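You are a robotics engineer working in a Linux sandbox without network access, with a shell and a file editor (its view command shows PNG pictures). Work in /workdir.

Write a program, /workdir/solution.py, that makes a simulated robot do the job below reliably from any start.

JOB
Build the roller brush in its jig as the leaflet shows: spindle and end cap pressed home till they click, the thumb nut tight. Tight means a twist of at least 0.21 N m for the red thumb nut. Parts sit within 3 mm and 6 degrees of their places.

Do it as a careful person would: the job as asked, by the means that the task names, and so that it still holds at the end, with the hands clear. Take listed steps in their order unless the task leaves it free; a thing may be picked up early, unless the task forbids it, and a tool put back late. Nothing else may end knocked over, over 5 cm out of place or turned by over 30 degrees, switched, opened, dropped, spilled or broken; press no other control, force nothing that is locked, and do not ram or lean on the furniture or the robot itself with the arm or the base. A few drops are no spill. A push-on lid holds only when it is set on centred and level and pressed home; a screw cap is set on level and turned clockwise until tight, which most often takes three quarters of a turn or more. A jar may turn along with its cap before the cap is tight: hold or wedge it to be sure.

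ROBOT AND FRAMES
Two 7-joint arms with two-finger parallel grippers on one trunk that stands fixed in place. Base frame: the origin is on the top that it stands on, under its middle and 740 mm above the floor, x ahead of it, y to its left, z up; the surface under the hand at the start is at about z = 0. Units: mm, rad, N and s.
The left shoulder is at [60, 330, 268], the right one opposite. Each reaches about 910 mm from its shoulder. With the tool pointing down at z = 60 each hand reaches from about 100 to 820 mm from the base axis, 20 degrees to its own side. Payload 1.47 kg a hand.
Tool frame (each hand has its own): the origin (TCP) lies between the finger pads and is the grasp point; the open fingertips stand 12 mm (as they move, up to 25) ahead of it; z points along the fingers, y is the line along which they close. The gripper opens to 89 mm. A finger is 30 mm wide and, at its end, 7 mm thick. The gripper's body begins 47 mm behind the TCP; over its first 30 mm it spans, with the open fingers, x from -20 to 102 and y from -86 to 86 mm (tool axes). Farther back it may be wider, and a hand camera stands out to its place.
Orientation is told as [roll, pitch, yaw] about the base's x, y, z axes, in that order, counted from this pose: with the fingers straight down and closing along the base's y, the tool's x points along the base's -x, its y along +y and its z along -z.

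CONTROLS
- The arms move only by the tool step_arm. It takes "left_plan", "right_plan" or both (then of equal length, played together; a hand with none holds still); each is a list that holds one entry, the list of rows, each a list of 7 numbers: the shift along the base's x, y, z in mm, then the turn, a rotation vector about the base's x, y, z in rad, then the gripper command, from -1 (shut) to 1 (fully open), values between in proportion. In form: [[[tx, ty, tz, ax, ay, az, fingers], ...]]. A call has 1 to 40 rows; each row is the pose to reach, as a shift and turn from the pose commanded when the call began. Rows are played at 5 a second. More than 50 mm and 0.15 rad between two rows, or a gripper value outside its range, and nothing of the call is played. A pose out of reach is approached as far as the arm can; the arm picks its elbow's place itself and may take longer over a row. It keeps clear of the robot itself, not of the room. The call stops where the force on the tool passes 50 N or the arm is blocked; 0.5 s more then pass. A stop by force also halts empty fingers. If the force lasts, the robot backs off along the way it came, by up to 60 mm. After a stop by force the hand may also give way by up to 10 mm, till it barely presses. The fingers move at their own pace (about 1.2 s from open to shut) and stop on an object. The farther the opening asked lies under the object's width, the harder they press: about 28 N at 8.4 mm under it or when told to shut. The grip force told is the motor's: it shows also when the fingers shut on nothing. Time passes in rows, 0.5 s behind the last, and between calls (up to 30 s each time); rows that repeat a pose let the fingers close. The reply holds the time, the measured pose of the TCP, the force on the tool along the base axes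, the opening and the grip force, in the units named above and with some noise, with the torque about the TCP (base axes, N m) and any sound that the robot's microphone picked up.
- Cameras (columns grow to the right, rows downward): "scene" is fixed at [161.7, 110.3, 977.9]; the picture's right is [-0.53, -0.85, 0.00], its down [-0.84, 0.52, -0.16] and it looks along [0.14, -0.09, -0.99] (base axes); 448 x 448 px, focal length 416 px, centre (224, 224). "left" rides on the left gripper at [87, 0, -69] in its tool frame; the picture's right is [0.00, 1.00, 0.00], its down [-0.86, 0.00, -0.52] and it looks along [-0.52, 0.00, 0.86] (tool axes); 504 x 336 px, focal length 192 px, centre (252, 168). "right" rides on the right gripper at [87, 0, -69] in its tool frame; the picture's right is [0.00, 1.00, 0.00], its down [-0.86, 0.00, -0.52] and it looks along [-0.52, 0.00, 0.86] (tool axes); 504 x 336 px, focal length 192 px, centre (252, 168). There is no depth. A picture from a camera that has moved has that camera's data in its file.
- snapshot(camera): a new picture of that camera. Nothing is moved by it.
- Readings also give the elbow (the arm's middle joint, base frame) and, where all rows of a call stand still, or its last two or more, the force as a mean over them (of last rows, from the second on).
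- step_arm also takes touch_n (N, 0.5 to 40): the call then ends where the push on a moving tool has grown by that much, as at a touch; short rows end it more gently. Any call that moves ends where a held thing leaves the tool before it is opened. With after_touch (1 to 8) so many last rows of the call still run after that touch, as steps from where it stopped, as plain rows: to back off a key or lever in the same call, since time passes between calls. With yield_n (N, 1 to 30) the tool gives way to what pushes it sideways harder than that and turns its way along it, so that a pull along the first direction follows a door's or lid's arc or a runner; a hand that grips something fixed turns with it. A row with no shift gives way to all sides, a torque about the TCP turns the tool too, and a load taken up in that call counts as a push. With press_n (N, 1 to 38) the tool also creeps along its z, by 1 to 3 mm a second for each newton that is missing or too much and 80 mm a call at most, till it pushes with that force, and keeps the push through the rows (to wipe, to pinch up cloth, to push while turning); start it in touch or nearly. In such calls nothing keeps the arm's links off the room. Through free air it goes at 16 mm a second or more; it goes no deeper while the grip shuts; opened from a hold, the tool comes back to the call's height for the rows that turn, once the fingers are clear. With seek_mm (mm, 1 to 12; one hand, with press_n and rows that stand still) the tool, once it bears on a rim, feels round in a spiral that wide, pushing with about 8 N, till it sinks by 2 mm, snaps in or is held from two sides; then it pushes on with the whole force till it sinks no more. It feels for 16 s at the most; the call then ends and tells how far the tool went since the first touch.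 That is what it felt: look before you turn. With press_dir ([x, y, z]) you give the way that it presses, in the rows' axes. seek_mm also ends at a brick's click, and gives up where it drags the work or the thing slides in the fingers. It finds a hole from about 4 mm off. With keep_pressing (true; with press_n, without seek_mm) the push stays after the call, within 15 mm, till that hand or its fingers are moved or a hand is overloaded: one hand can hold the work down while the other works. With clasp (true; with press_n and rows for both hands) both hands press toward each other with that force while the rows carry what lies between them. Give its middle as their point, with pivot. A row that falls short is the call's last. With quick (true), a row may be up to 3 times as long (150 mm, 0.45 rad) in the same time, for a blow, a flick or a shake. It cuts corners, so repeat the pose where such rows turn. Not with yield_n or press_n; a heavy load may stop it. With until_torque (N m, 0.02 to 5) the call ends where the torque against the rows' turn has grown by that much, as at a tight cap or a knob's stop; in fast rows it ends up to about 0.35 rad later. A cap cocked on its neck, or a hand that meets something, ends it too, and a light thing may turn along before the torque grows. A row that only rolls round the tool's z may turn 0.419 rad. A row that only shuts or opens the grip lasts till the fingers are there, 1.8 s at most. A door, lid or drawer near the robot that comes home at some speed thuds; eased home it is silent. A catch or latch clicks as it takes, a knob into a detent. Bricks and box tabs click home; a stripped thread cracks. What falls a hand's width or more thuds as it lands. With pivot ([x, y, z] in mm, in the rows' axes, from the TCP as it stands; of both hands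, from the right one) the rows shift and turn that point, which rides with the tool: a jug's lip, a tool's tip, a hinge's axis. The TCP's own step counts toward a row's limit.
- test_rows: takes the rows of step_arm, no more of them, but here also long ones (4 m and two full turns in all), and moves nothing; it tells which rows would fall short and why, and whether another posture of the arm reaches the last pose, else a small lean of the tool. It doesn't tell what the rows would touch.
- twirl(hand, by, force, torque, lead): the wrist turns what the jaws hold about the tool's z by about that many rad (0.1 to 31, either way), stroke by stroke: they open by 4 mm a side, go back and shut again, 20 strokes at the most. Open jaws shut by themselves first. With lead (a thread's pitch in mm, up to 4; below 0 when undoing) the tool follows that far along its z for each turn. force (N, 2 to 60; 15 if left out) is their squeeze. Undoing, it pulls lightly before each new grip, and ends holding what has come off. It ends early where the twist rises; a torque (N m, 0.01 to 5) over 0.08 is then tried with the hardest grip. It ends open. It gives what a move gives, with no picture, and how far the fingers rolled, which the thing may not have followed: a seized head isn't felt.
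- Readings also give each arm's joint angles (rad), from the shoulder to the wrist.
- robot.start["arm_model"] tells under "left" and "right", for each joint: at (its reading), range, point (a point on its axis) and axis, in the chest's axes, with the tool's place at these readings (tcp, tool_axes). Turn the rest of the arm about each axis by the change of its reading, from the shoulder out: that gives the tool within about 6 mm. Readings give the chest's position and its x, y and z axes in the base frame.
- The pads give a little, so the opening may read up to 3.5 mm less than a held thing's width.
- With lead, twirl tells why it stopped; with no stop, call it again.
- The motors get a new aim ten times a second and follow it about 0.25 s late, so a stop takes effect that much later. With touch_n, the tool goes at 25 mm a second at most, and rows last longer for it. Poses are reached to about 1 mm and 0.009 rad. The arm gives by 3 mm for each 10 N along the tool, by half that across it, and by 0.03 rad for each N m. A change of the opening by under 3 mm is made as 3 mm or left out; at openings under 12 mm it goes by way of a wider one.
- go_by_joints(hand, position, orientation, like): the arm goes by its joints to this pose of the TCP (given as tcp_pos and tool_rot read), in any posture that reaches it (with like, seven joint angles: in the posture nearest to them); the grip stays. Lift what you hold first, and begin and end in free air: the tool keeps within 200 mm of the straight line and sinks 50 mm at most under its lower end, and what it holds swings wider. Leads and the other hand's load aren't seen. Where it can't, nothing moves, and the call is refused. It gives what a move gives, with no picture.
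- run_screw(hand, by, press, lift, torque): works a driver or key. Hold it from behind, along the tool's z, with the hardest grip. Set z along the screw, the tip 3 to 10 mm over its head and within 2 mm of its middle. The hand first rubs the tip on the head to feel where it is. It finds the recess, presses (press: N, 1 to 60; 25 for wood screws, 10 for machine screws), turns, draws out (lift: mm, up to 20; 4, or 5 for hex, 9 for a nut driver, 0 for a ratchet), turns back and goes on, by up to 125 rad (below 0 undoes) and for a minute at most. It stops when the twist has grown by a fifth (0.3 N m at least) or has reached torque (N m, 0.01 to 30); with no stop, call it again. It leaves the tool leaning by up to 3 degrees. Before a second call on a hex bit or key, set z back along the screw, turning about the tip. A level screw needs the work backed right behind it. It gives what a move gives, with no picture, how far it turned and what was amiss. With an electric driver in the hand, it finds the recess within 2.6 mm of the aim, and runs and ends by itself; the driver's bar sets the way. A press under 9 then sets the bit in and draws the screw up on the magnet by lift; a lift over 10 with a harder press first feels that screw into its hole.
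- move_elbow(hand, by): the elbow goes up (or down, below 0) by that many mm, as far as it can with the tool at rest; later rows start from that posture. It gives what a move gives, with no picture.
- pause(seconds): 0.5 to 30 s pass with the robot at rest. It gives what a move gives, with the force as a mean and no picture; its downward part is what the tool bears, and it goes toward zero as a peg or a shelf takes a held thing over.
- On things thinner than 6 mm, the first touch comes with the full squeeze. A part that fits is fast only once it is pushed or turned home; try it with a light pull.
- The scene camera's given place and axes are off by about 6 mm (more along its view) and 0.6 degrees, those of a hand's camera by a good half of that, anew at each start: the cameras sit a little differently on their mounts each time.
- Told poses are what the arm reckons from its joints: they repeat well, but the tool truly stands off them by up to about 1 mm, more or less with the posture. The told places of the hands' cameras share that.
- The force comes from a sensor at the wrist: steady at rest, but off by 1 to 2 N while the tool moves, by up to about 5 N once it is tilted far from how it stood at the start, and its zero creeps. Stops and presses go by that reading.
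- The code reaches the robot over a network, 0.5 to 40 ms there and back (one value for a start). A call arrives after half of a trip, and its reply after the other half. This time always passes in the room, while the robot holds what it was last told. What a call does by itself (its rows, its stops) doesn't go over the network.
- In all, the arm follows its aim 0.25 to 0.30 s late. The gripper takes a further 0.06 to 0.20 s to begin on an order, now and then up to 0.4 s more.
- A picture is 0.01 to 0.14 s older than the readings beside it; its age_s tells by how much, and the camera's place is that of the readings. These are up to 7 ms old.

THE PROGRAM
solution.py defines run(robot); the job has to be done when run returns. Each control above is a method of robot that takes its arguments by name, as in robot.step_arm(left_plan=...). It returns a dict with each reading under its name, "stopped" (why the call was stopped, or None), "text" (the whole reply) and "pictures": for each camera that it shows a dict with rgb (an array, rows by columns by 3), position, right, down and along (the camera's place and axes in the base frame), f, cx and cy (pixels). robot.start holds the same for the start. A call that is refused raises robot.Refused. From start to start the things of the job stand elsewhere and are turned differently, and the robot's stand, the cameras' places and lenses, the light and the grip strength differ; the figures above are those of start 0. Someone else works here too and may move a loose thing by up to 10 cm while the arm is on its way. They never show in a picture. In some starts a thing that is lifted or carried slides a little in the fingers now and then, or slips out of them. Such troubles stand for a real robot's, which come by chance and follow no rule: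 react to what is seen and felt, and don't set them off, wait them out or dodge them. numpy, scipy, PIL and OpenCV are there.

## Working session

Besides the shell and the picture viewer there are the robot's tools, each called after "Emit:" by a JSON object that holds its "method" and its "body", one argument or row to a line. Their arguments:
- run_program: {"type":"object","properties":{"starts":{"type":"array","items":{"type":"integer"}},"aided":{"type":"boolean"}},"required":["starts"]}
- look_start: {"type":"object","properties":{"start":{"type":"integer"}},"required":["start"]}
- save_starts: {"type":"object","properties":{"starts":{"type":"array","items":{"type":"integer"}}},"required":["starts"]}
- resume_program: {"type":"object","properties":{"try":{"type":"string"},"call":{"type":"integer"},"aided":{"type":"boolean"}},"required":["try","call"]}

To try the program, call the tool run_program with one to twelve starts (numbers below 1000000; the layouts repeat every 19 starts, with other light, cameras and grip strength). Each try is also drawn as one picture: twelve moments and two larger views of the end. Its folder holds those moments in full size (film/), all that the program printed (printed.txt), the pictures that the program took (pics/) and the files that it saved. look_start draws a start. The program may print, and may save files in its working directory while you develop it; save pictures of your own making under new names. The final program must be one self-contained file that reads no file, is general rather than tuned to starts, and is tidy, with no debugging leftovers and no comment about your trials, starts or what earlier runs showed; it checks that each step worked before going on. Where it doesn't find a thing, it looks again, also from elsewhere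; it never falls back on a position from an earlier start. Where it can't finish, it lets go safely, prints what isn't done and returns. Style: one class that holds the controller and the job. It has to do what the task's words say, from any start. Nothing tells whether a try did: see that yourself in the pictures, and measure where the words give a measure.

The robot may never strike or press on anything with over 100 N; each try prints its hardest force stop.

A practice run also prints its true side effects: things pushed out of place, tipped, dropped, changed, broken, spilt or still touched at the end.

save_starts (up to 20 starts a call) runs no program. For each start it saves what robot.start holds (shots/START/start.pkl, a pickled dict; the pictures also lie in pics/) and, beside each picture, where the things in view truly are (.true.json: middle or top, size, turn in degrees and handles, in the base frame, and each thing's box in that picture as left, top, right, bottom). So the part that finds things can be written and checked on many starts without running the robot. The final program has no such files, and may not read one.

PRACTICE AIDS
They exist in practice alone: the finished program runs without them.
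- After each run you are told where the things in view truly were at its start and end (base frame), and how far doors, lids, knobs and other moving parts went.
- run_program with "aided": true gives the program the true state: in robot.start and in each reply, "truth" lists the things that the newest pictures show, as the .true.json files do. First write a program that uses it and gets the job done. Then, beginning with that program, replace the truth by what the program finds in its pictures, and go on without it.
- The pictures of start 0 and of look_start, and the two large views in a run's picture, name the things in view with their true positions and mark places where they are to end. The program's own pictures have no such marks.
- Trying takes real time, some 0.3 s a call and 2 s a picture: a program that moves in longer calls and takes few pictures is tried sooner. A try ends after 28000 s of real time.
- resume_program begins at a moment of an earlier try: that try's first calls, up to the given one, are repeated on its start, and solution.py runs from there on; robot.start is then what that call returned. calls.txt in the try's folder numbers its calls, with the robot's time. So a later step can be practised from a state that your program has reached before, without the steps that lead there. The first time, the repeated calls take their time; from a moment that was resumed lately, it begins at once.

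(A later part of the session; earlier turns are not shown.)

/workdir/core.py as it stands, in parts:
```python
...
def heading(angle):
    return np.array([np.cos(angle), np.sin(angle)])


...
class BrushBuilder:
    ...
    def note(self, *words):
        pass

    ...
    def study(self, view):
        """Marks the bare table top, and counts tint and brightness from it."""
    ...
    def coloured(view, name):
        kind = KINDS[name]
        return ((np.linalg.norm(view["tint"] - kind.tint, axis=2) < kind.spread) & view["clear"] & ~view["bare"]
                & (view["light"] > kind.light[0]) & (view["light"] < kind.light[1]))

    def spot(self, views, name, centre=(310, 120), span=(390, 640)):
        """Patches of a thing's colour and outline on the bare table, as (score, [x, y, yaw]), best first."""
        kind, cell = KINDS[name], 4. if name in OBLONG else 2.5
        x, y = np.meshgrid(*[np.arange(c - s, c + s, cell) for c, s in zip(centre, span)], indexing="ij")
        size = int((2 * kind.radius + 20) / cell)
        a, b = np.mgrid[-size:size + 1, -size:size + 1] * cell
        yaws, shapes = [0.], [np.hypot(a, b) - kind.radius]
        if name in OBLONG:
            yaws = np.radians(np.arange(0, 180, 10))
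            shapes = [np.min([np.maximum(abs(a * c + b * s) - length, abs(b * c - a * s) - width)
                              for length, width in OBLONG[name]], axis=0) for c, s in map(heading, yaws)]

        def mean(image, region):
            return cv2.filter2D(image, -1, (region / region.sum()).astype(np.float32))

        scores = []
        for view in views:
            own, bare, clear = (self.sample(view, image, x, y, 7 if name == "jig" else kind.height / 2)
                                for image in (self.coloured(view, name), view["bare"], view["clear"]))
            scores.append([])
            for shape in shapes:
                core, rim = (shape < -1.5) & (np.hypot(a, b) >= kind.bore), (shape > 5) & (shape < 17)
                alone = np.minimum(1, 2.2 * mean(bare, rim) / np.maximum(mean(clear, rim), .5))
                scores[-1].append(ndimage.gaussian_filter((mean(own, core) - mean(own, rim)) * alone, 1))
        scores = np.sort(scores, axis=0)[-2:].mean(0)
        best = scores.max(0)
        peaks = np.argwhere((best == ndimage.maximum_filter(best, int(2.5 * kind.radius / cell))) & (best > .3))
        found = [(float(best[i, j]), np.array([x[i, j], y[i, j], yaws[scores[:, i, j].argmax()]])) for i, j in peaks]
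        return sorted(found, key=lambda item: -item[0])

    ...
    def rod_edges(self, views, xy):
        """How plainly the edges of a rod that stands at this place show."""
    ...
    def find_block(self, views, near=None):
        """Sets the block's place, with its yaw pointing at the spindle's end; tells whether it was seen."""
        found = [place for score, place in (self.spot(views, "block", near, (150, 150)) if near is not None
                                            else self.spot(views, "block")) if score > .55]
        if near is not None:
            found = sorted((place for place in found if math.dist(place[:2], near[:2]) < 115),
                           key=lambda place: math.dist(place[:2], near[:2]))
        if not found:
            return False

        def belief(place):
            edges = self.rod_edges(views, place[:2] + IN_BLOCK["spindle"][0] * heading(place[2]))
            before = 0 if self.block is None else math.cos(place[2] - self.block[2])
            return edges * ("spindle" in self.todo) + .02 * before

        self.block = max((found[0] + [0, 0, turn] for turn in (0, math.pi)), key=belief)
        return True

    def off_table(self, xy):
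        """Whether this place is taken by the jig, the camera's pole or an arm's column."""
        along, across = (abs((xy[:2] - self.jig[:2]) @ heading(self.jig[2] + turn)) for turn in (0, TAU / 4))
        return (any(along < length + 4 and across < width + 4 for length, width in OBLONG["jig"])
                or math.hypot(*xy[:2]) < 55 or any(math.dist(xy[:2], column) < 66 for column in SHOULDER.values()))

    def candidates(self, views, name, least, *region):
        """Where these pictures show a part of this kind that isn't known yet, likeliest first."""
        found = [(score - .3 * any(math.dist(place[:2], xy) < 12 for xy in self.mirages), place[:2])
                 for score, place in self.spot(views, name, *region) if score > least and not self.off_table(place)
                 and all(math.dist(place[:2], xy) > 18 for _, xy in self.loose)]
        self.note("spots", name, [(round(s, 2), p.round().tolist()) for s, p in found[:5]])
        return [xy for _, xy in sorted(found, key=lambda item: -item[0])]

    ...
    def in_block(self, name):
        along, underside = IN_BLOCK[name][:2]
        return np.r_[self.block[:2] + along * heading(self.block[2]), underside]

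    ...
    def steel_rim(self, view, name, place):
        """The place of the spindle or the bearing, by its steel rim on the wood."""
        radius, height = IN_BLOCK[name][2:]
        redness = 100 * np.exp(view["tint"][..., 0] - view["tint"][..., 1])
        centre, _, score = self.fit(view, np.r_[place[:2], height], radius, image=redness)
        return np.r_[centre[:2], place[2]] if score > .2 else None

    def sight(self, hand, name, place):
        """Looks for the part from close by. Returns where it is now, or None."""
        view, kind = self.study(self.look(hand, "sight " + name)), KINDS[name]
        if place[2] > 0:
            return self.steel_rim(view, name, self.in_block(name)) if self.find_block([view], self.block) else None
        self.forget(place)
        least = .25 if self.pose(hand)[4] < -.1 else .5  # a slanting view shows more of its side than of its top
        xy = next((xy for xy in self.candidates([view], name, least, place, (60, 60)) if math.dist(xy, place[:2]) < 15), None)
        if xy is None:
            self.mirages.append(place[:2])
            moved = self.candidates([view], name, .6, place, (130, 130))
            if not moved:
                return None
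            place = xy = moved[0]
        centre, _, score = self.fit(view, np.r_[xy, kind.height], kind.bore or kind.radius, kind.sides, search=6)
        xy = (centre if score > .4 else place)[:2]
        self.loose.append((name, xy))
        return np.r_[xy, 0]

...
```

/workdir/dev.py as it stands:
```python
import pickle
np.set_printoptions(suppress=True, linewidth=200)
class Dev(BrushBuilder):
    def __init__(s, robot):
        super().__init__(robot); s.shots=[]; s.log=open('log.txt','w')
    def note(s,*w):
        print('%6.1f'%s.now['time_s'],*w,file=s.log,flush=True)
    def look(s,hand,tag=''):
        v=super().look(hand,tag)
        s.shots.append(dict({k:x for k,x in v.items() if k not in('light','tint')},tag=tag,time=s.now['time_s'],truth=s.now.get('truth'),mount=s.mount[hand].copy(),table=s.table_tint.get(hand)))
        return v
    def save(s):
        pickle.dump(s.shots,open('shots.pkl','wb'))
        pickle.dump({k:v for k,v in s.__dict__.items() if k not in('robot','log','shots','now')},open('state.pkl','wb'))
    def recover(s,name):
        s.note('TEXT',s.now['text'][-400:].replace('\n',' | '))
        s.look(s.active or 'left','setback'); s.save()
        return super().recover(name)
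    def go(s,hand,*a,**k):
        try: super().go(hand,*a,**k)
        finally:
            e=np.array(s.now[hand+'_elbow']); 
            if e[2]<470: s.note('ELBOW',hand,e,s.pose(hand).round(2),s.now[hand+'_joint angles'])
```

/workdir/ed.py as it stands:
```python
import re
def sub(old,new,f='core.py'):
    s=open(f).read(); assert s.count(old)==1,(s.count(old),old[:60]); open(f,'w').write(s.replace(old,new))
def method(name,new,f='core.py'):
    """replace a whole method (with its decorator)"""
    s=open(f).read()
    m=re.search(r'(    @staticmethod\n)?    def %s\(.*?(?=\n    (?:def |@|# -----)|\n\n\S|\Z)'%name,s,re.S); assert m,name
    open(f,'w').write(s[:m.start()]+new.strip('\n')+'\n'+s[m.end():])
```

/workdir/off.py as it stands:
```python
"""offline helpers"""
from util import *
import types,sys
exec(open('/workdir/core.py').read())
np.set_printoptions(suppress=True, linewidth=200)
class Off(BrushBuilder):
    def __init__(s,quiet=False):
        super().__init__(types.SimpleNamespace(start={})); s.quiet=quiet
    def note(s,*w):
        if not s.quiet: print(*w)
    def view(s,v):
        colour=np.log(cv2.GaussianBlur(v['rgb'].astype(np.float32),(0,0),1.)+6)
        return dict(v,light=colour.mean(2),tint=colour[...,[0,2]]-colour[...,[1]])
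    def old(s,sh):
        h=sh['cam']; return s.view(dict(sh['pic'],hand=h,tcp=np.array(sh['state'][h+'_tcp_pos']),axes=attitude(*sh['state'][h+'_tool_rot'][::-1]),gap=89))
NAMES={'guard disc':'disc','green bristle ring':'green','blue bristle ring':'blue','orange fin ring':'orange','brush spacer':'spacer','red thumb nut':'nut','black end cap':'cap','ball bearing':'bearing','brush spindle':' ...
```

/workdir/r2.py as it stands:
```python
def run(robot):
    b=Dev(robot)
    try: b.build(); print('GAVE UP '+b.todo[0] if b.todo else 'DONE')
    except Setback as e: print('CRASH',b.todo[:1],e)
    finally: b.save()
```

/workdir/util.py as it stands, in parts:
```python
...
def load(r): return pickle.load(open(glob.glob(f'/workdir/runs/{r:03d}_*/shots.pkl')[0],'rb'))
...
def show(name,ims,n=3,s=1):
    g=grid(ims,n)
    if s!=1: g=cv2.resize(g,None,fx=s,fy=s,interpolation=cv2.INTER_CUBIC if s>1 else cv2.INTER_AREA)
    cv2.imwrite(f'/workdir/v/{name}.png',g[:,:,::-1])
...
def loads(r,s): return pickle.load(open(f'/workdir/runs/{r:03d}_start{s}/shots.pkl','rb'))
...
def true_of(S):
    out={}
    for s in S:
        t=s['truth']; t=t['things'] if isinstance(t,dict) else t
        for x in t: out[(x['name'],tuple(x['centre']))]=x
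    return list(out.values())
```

View /workdir/v/a.png

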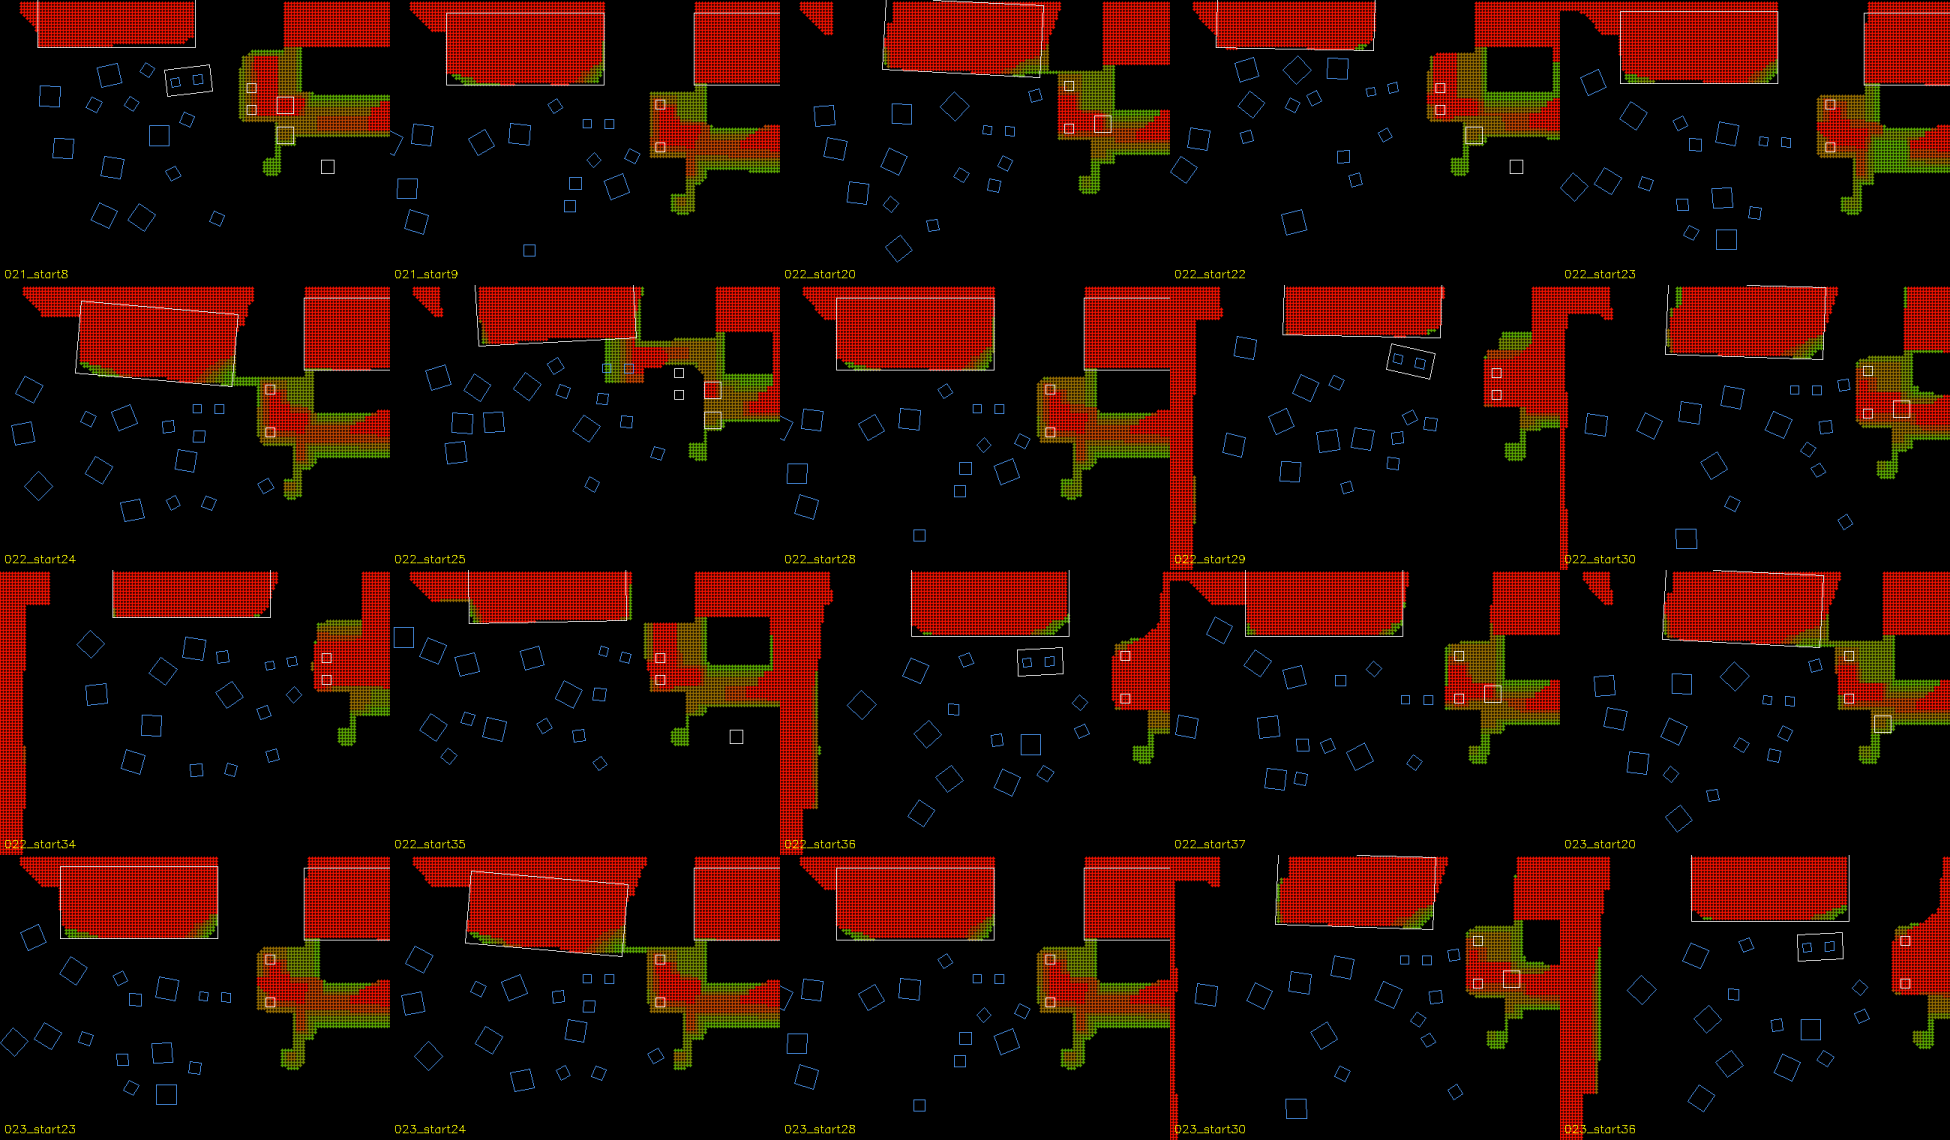

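```bash
cd /workdir; grep -E " map " runs/022_start25/log.txt | cut -c1-90; cat > h22.py <<'E'
from off import *
import os,sys
from multiprocessing import Pool
def one(d):
    st=pickle.load(open(d+'/state.pkl','rb')); S=pickle.load(open(d+'/shots.pkl','rb'))
    SV=[s for s in S if s['tag']=='survey'][:8]
    b=Off(True); b.mount=st['mount']; b.table_tint=st['table_tint']; b.jig=st['jig']
    V=[b.study(b.view(s)) for s in SV]
    sp=[t for t in true_of(SV) if t['name']=='brush spindle'][0]['centre']
    out=[]
    for sc,p in b.spot(V,'block')[:3]:
        e=max(b.rod_edges(V,p[:2]+25*heading(p[2]+t)) for t in (0,np.pi))
        out.append('%s%.2f/%.2f'%('*' if math.dist(p[:2],sp[:2])<40 else '',sc,e))
    return d[5:],out
ds=[d for d in sorted(glob.glob('runs/02[123]_start*')) if os.path.exists(d+'/state.pkl')]
with Pool(2) as p:
    for r in p.map(one,ds): print(*r)
E
python3 h22.py
```

```text
  25.9 map [476.         -88.           4.71238898] [('green', [315.0, -2.0]), ('green', [
  87.2 map [ 432. -248.    0.] [('green', [318.0, -5.0]), ('green', [428.0, 285.0]), ('blu
 122.6 map [ 440. -244.    0.] [('green', [318.0, -5.0]), ('green', [428.0, 285.0]), ('blu
 155.6 map [480.         -92.           4.71238898] [('green', [318.0, -5.0]), ('green', [
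 336.2 map [476.         -88.           4.71238898] [('green', [425.0, 285.0]), ('blue', [
 369.1 map [476.         -92.           4.71238898] [('green', [428.0, 285.0]), ('blue', [
021_start0 ['*0.70/0.10', '0.51/0.06', '0.42/0.04']
021_start1 ['*0.74/0.12', '0.52/0.12', '0.46/0.06']
021_start10 ['*0.72/0.10', '0.57/0.06', '0.37/0.03']
021_start11 ['*0.73/0.13', '0.56/0.07', '0.50/0.09']
021_start12 ['*0.73/0.10', '0.51/0.10', '0.38/0.03']
021_start13 ['*0.74/0.12', '0.52/0.11', '0.46/0.06']
021_start14 ['*0.70/0.11', '0.51/0.12', '0.47/0.09']
021_start17 ['*0.74/0.10', '0.52/0.10', '0.46/0.08']
021_start2 ['*0.72/0.10', '0.48/0.09', '0.44/0.06']
021_start4 ['*0.73/0.14', '0.52/0.10', '0.52/0.10']
021_start8 ['*0.74/0.09', '0.52/0.11']
021_start9 ['*0.75/0.14', '0.53/0.11', '0.50/0.09']
022_start20 ['*0.74/0.11', '0.52/0.12', '0.34/0.16']
022_start22 ['*0.72/0.12', '0.54/0.10', '0.33/0.15']
022_start23 ['*0.72/0.15', '0.50/0.09', '0.47/0.10']
022_start24 ['*0.75/0.17', '0.54/0.10', '0.48/0.10']
022_start25 ['0.65/0.10', '*0.63/0.11', '0.38/0.09']
022_start28 ['*0.74/0.15', '0.52/0.10', '0.51/0.09']
022_start29 ['*0.73/0.10', '0.50/0.09', '0.40/0.03']
022_start30 ['*0.68/0.13', '0.50/0.07', '0.49/0.12']
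022_start34 ['*0.73/0.11', '0.47/0.07', '0.37/0.03']
022_start35 ['*0.67/0.13', '0.46/0.08', '0.33/0.17']
022_start36 ['*0.73/0.10', '0.50/0.09', '0.43/0.09']
022_start37 ['*0.71/0.11', '0.45/0.07', '0.43/0.13']
023_start20 ['*0.74/0.11', '0.54/0.12', '0.34/0.15']
023_start23 ['*0.73/0.13', '0.51/0.09', '0.49/0.09']
023_start24 ['*0.76/0.17', '0.54/0.10', '0.49/0.10']
023_start28 ['*0.74/0.16', '0.53/0.10', '0.50/0.09']
023_start30 ['*0.69/0.13', '0.50/0.07', '0.49/0.12']
023_start36 ['*0.73/0.09', '0.51/0.09', '0.43/0.09']
```

```bash
cd /workdir; cp core.py /tmp/core_keep.py; python3 - <<'E'
from ed import *
sub('scores = np.sort(scores, axis=0)[-2:].mean(0)','scores = np.sort(scores, axis=0)[-3 if name == "block" else -2:].mean(0)')
E
python3 h22.py | awk '{printf "%s %s %s %s | ", $1,$2,$3,$4; if(NR%2==0) print ""}'
```

```text
021_start0 ['*0.66/0.10', '0.46/0.09', '0.32/0.04'] | 021_start1 ['*0.73/0.12', '0.46/0.11', '0.43/0.06'] | 
021_start10 ['*0.70/0.09', '0.47/0.10']  | 021_start11 ['*0.70/0.13', '0.47/0.09', '0.43/0.08'] | 
021_start12 ['*0.69/0.10', '0.48/0.10', '0.31/0.13'] | 021_start13 ['*0.73/0.12', '0.47/0.10', '0.43/0.06'] | 
021_start14 ['*0.68/0.11', '0.44/0.12', '0.37/0.10'] | 021_start17 ['*0.73/0.10', '0.47/0.09', '0.41/0.07'] | 
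021_start2 ['*0.70/0.10', '0.42/0.09', '0.35/0.06'] | 021_start4 ['*0.72/0.14', '0.49/0.10', '0.46/0.10'] | 
021_start8 ['*0.71/0.09', '0.49/0.11']  | 021_start9 ['*0.73/0.14', '0.47/0.11', '0.44/0.09'] | 
022_start20 ['*0.72/0.11', '0.44/0.12', '0.40/0.05'] | 022_start22 ['*0.70/0.12', '0.49/0.10']  | 
022_start23 ['*0.69/0.15', '0.47/0.10', '0.41/0.10'] | 022_start24 ['*0.74/0.17', '0.49/0.10', '0.43/0.10'] | 
022_start25 ['0.61/0.10', '*0.57/0.11', '0.33/0.15'] | 022_start28 ['*0.73/0.15', '0.47/0.12', '0.45/0.09'] | 
022_start29 ['*0.71/0.10', '0.47/0.09']  | 022_start30 ['*0.66/0.13', '0.46/0.10', '0.45/0.12'] | 
022_start34 ['*0.67/0.10', '0.43/0.06', '0.31/0.12'] | 022_start35 ['*0.65/0.13', '0.42/0.08']  | 
022_start36 ['*0.71/0.10', '0.45/0.09', '0.37/0.07'] | 022_start37 ['*0.68/0.11', '0.39/0.06', '0.31/0.17'] | 
023_start20 ['*0.72/0.11', '0.45/0.11', '0.41/0.05'] | 023_start23 ['*0.72/0.13', '0.46/0.11', '0.44/0.09'] | 
023_start24 ['*0.75/0.17', '0.48/0.10', '0.44/0.10'] | 023_start28 ['*0.73/0.16', '0.47/0.11', '0.45/0.09'] | 
023_start30 ['*0.67/0.13', '0.45/0.11', '0.45/0.12'] | 023_start36 ['*0.71/0.09', '0.46/0.09', '0.37/0.08'] | 
```

```bash
cd /workdir; cp /tmp/core_keep.py core.py; cat > h23.py <<'E'
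from off import *
ims=[]
for run,s0 in ((22,25),(22,24)):
    S=loads(run,s0); st=pickle.load(open(f'runs/{run:03d}_start{s0}/state.pkl','rb'))
    b=Off(True); b.mount=st['mount']; b.table_tint=st['table_tint']
    for s in [s for s in S if s['tag']=='survey'][5:8:1]:
        v=b.study(b.view(s)); m=s['rgb'].copy(); m[v['bare']]=(0,90,0); m[b.coloured(v,'block')]=(255,0,0); ims+=[s['rgb'][:240],m[:240]]
show('a',ims,4,.95)
E
python3 h23.py
```

```text
(no output)
```

View /workdir/v/a.png

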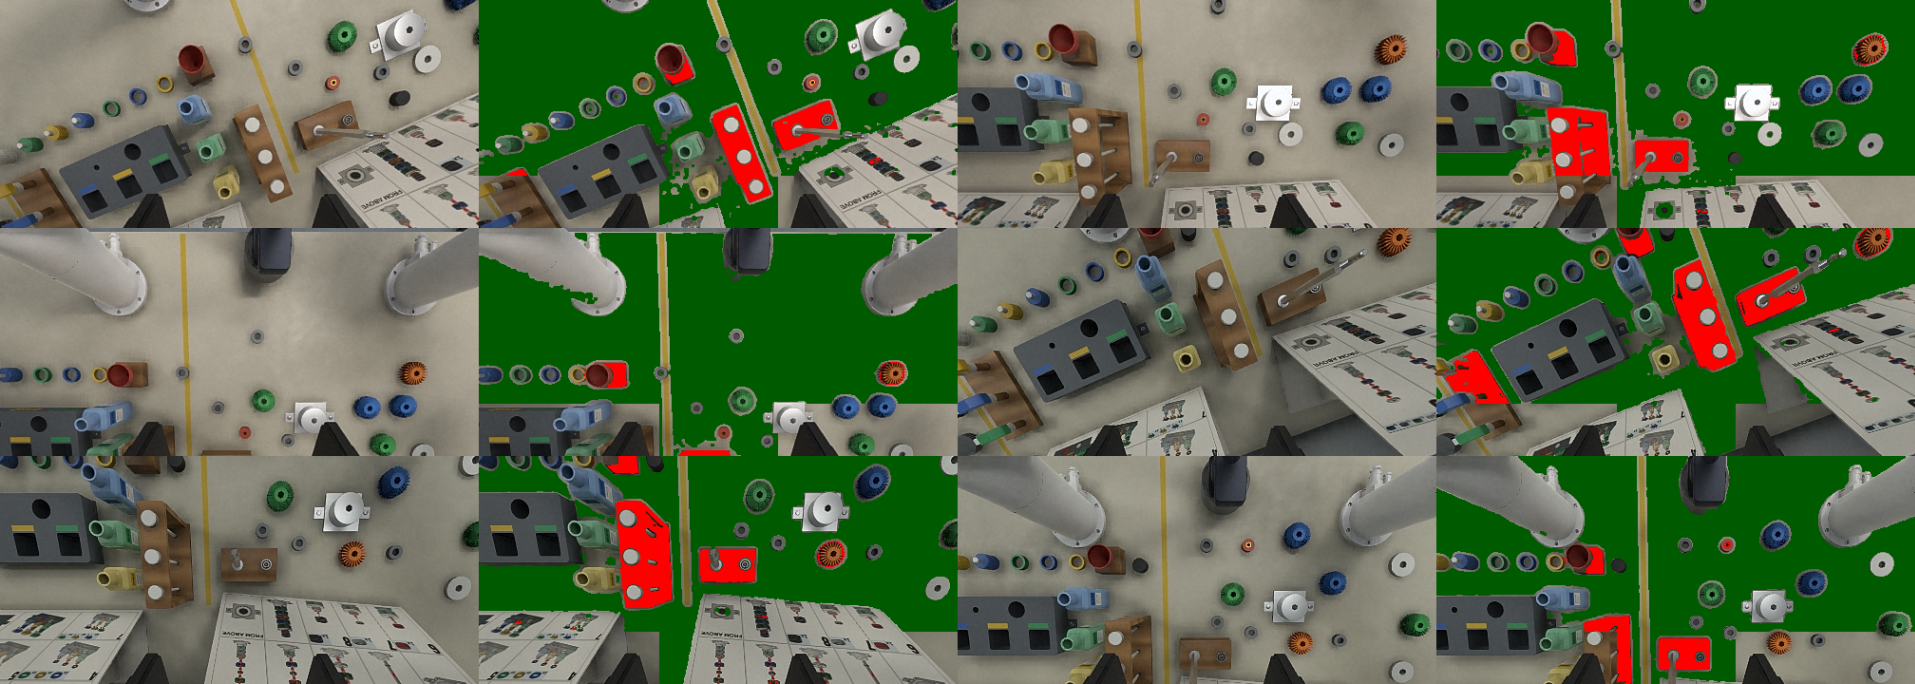

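```bash
cd /workdir; python3 - <<'E'
from ed import *
sub('''                scores[-1].append(ndimage.gaussian_filter((mean(own, core) - mean(own, rim)) * alone, 1))''',
'''                overhang = mean(own, rim) * (2 if name == "block" else 1)
                scores[-1].append(ndimage.gaussian_filter((mean(own, core) - overhang) * alone, 1))''')
E
python3 h22.py | awk '{printf "%s %s %s %s | ", $1,$2,$3,$4; if(NR%2==0) print ""}'
cat > h24.py <<'E'
from off import *
import os
out=[]
for d in sorted(glob.glob('runs/02[23]_start*')):
    st=pickle.load(open(d+'/state.pkl','rb')); S=pickle.load(open(d+'/shots.pkl','rb'))
    b=Off(True); b.mount=st['mount']; b.table_tint=st['table_tint']
    for s in S:
        if s['tag'] in('sight spindle','sight bearing'):
            f=b.spot([b.study(b.view(s))],'block',s['tcp'][:2],(150,150)); out.append('%s:%s'%(s['tag'][6],[round(x[0],2) for x in f[:2]]))
print(*out)
E
python3 h24.py
```

```text
021_start0 ['*0.67/0.10', '0.43/0.07', '0.35/0.10'] | 021_start1 ['*0.72/0.12', '0.37/0.14', '0.35/0.07'] | 
021_start10 ['*0.65/0.09', '0.47/0.07', '0.35/0.10'] | 021_start11 ['*0.70/0.13', '0.43/0.07', '0.40/0.07'] | 
021_start12 ['*0.71/0.10', '0.39/0.09', '0.35/0.10'] | 021_start13 ['*0.69/0.12', '0.39/0.05', '0.36/0.06'] | 
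021_start14 ['*0.66/0.11', '0.40/0.09', '0.39/0.10'] | 021_start17 ['*0.72/0.10', '0.38/0.05', '0.33/0.06'] | 
021_start2 ['*0.70/0.10', '0.42/0.07', '0.35/0.10'] | 021_start4 ['*0.70/0.14', '0.39/0.10', '0.36/0.10'] | 
021_start8 ['*0.69/0.09', '0.37/0.11']  | 021_start9 ['*0.72/0.14', '0.41/0.11', '0.37/0.10'] | 
022_start20 ['*0.71/0.11', '0.38/0.12', '0.34/0.16'] | 022_start22 ['*0.69/0.12', '0.42/0.10', '0.33/0.15'] | 
022_start23 ['*0.70/0.15', '0.36/0.10']  | 022_start24 ['*0.73/0.17', '0.43/0.10', '0.37/0.09'] | 
022_start25 ['*0.58/0.11', '0.58/0.10', '0.35/0.15'] | 022_start28 ['*0.73/0.15', '0.40/0.11', '0.38/0.09'] | 
022_start29 ['*0.67/0.10', '0.36/0.07', '0.35/0.11'] | 022_start30 ['*0.66/0.12', '0.40/0.08', '0.39/0.07'] | 
022_start34 ['*0.68/0.11', '0.35/0.13', '0.35/0.12'] | 022_start35 ['*0.60/0.13', '0.33/0.17', '0.31/0.07'] | 
022_start36 ['*0.69/0.10', '0.37/0.07', '0.31/0.06'] | 022_start37 ['*0.66/0.11', '0.34/0.17', '0.33/0.09'] | 
023_start20 ['*0.71/0.11', '0.39/0.12', '0.34/0.15'] | 023_start23 ['*0.70/0.14', '0.35/0.09', '0.35/0.10'] | 
023_start24 ['*0.73/0.17', '0.45/0.10', '0.37/0.10'] | 023_start28 ['*0.72/0.16', '0.40/0.11', '0.38/0.09'] | 
023_start30 ['*0.67/0.13', '0.39/0.07', '0.39/0.07'] | 023_start36 ['*0.69/0.09', '0.37/0.06', '0.31/0.07'] | 
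s:[0.73, 0.54] s:[0.71, 0.42] b:[0.72] s:[0.69, 0.5] b:[0.75] s:[0.75, 0.49] b:[0.7] s:[0.67, 0.3] s:[0.72, 0.31] s:[0.67, 0.44] b:[0.76] s:[0.75, 0.48] s:[0.69] b:[0.71] s:[0.74, 0.4] s:[0.69] b:[0.72] s:[0.66] b:[0.59, 0.48] s:[0.74] s:[0.81] s:[0.84] s:[0.83] s:[0.82] s:[0.82] s:[0.82] s:[0.82] s:[0.82] s:[0.82] s:[0.81] s:[0.65, 0.34] b:[0.6] s:[0.7, 0.53] b:[0.77] s:[0.72] b:[0.77] s:[0.73, 0.47] b:[0.72] s:[0.72, 0.49] b:[0.76] s:[0.74, 0.41] b:[0.74] s:[0.72] b:[0.7]
```

```bash
cd /workdir; python3 - <<'E'
from ed import *
sub('''        found = [place for score, place in (self.spot(views, "block", near, (150, 150)) if near is not None
                                            else self.spot(views, "block")) if score > .55]
        if near is not None:
            found = sorted((place for place in found if math.dist(place[:2], near[:2]) < 115),
                           key=lambda place: math.dist(place[:2], near[:2]))
''','''        region = () if near is None else (near, (115, 115))
        found = self.likeliest([(score, place) for score, place in self.spot(views, "block", *region) if score > .5])
''')
method('candidates','''
    def likeliest(self, found):
        """The places of these (score, place), best first; one that failed a closer look counts for less."""
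        def merit(item):
            return item[0] - .3 * any(math.dist(item[1][:2], xy) < 15 for xy in self.mirages)

        return [place for _, place in sorted(found, key=merit, reverse=True)]

    def candidates(self, views, name, least, *region):
        """Where these pictures show a part of this kind that isn't known yet, likeliest first."""
        found = [(score, place[:2]) for score, place in self.spot(views, name, *region)
                 if score > least and not self.off_table(place) and all(math.dist(place[:2], xy) > 18 for _, xy in self.loose)]
        self.note("spots", name, [(round(s, 2), p.round().tolist()) for s, p in found[:5]])
        return self.likeliest(found)
''')
sub('''        if place[2] > 0:
            return self.steel_rim(view, name, self.in_block(name)) if self.find_block([view], self.block) else None
''','''        if place[2] > 0:
            seen = self.steel_rim(view, name, self.in_block(name)) if self.find_block([view], self.block) else None
            if seen is None:
                self.mirages.append(self.block[:2])
            return seen
''')
E
grep -n "def spot" -A 32 core.py | head -40
```

```text
306:    def spot(self, views, name, centre=(310, 120), span=(390, 640)):
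307-        """Patches of a thing's colour and outline on the bare table, as (score, [x, y, yaw]), best first."""
308-        kind, cell = KINDS[name], 4. if name in OBLONG else 2.5
309-        x, y = np.meshgrid(*[np.arange(c - s, c + s, cell) for c, s in zip(centre, span)], indexing="ij")
310-        size = int((2 * kind.radius + 20) / cell)
311-        a, b = np.mgrid[-size:size + 1, -size:size + 1] * cell
312-        yaws, shapes = [0.], [np.hypot(a, b) - kind.radius]
313-        if name in OBLONG:
314-            yaws = np.radians(np.arange(0, 180, 10))
315-            shapes = [np.min([np.maximum(abs(a * c + b * s) - length, abs(b * c - a * s) - width)
316-                              for length, width in OBLONG[name]], axis=0) for c, s in map(heading, yaws)]
317-
318-        def mean(image, region):
319-            return cv2.filter2D(image, -1, (region / region.sum()).astype(np.float32))
320-
321-        scores = []
322-        for view in views:
323-            own, bare, clear = (self.sample(view, image, x, y, 7 if name == "jig" else kind.height / 2)
324-                                for image in (self.coloured(view, name), view["bare"], view["clear"]))
325-            scores.append([])
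326-            for shape in shapes:
327-                core, rim = (shape < -1.5) & (np.hypot(a, b) >= kind.bore), (shape > 5) & (shape < 17)
328-                alone = np.minimum(1, 2.2 * mean(bare, rim) / np.maximum(mean(clear, rim), .5))
329-                overhang = mean(own, rim) * (2 if name == "block" else 1)
330-                scores[-1].append(ndimage.gaussian_filter((mean(own, core) - overhang) * alone, 1))
331-        scores = np.sort(scores, axis=0)[-2:].mean(0)
332-        best = scores.max(0)
333-        peaks = np.argwhere((best == ndimage.maximum_filter(best, int(2.5 * kind.radius / cell))) & (best > .3))
334-        found = [(float(best[i, j]), np.array([x[i, j], y[i, j], yaws[scores[:, i, j].argmax()]])) for i, j in peaks]
335-        return sorted(found, key=lambda item: -item[0])
336-
337-    @staticmethod
338-    def outline(radius, sides, yaw, count=48):
```

```bash
cd /workdir; python3 - <<'E'
from ed import *
sub('''        region = () if near is None else (near, (115, 115))
        found = self.likeliest([(score, place) for score, place in self.spot(views, "block", *region) if score > .5])
''','''        spots = self.spot(views, "block") if near is None else self.spot(views, "block", near, (180, 180))
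        found = self.likeliest([(score, place) for score, place in spots
                                if score > .5 and (near is None or math.dist(place[:2], near[:2]) < 115)])
''')
E
cat core.py dev.py r2.py > solution.py; python3 -c "import solution"
```

```text
(no output)
```

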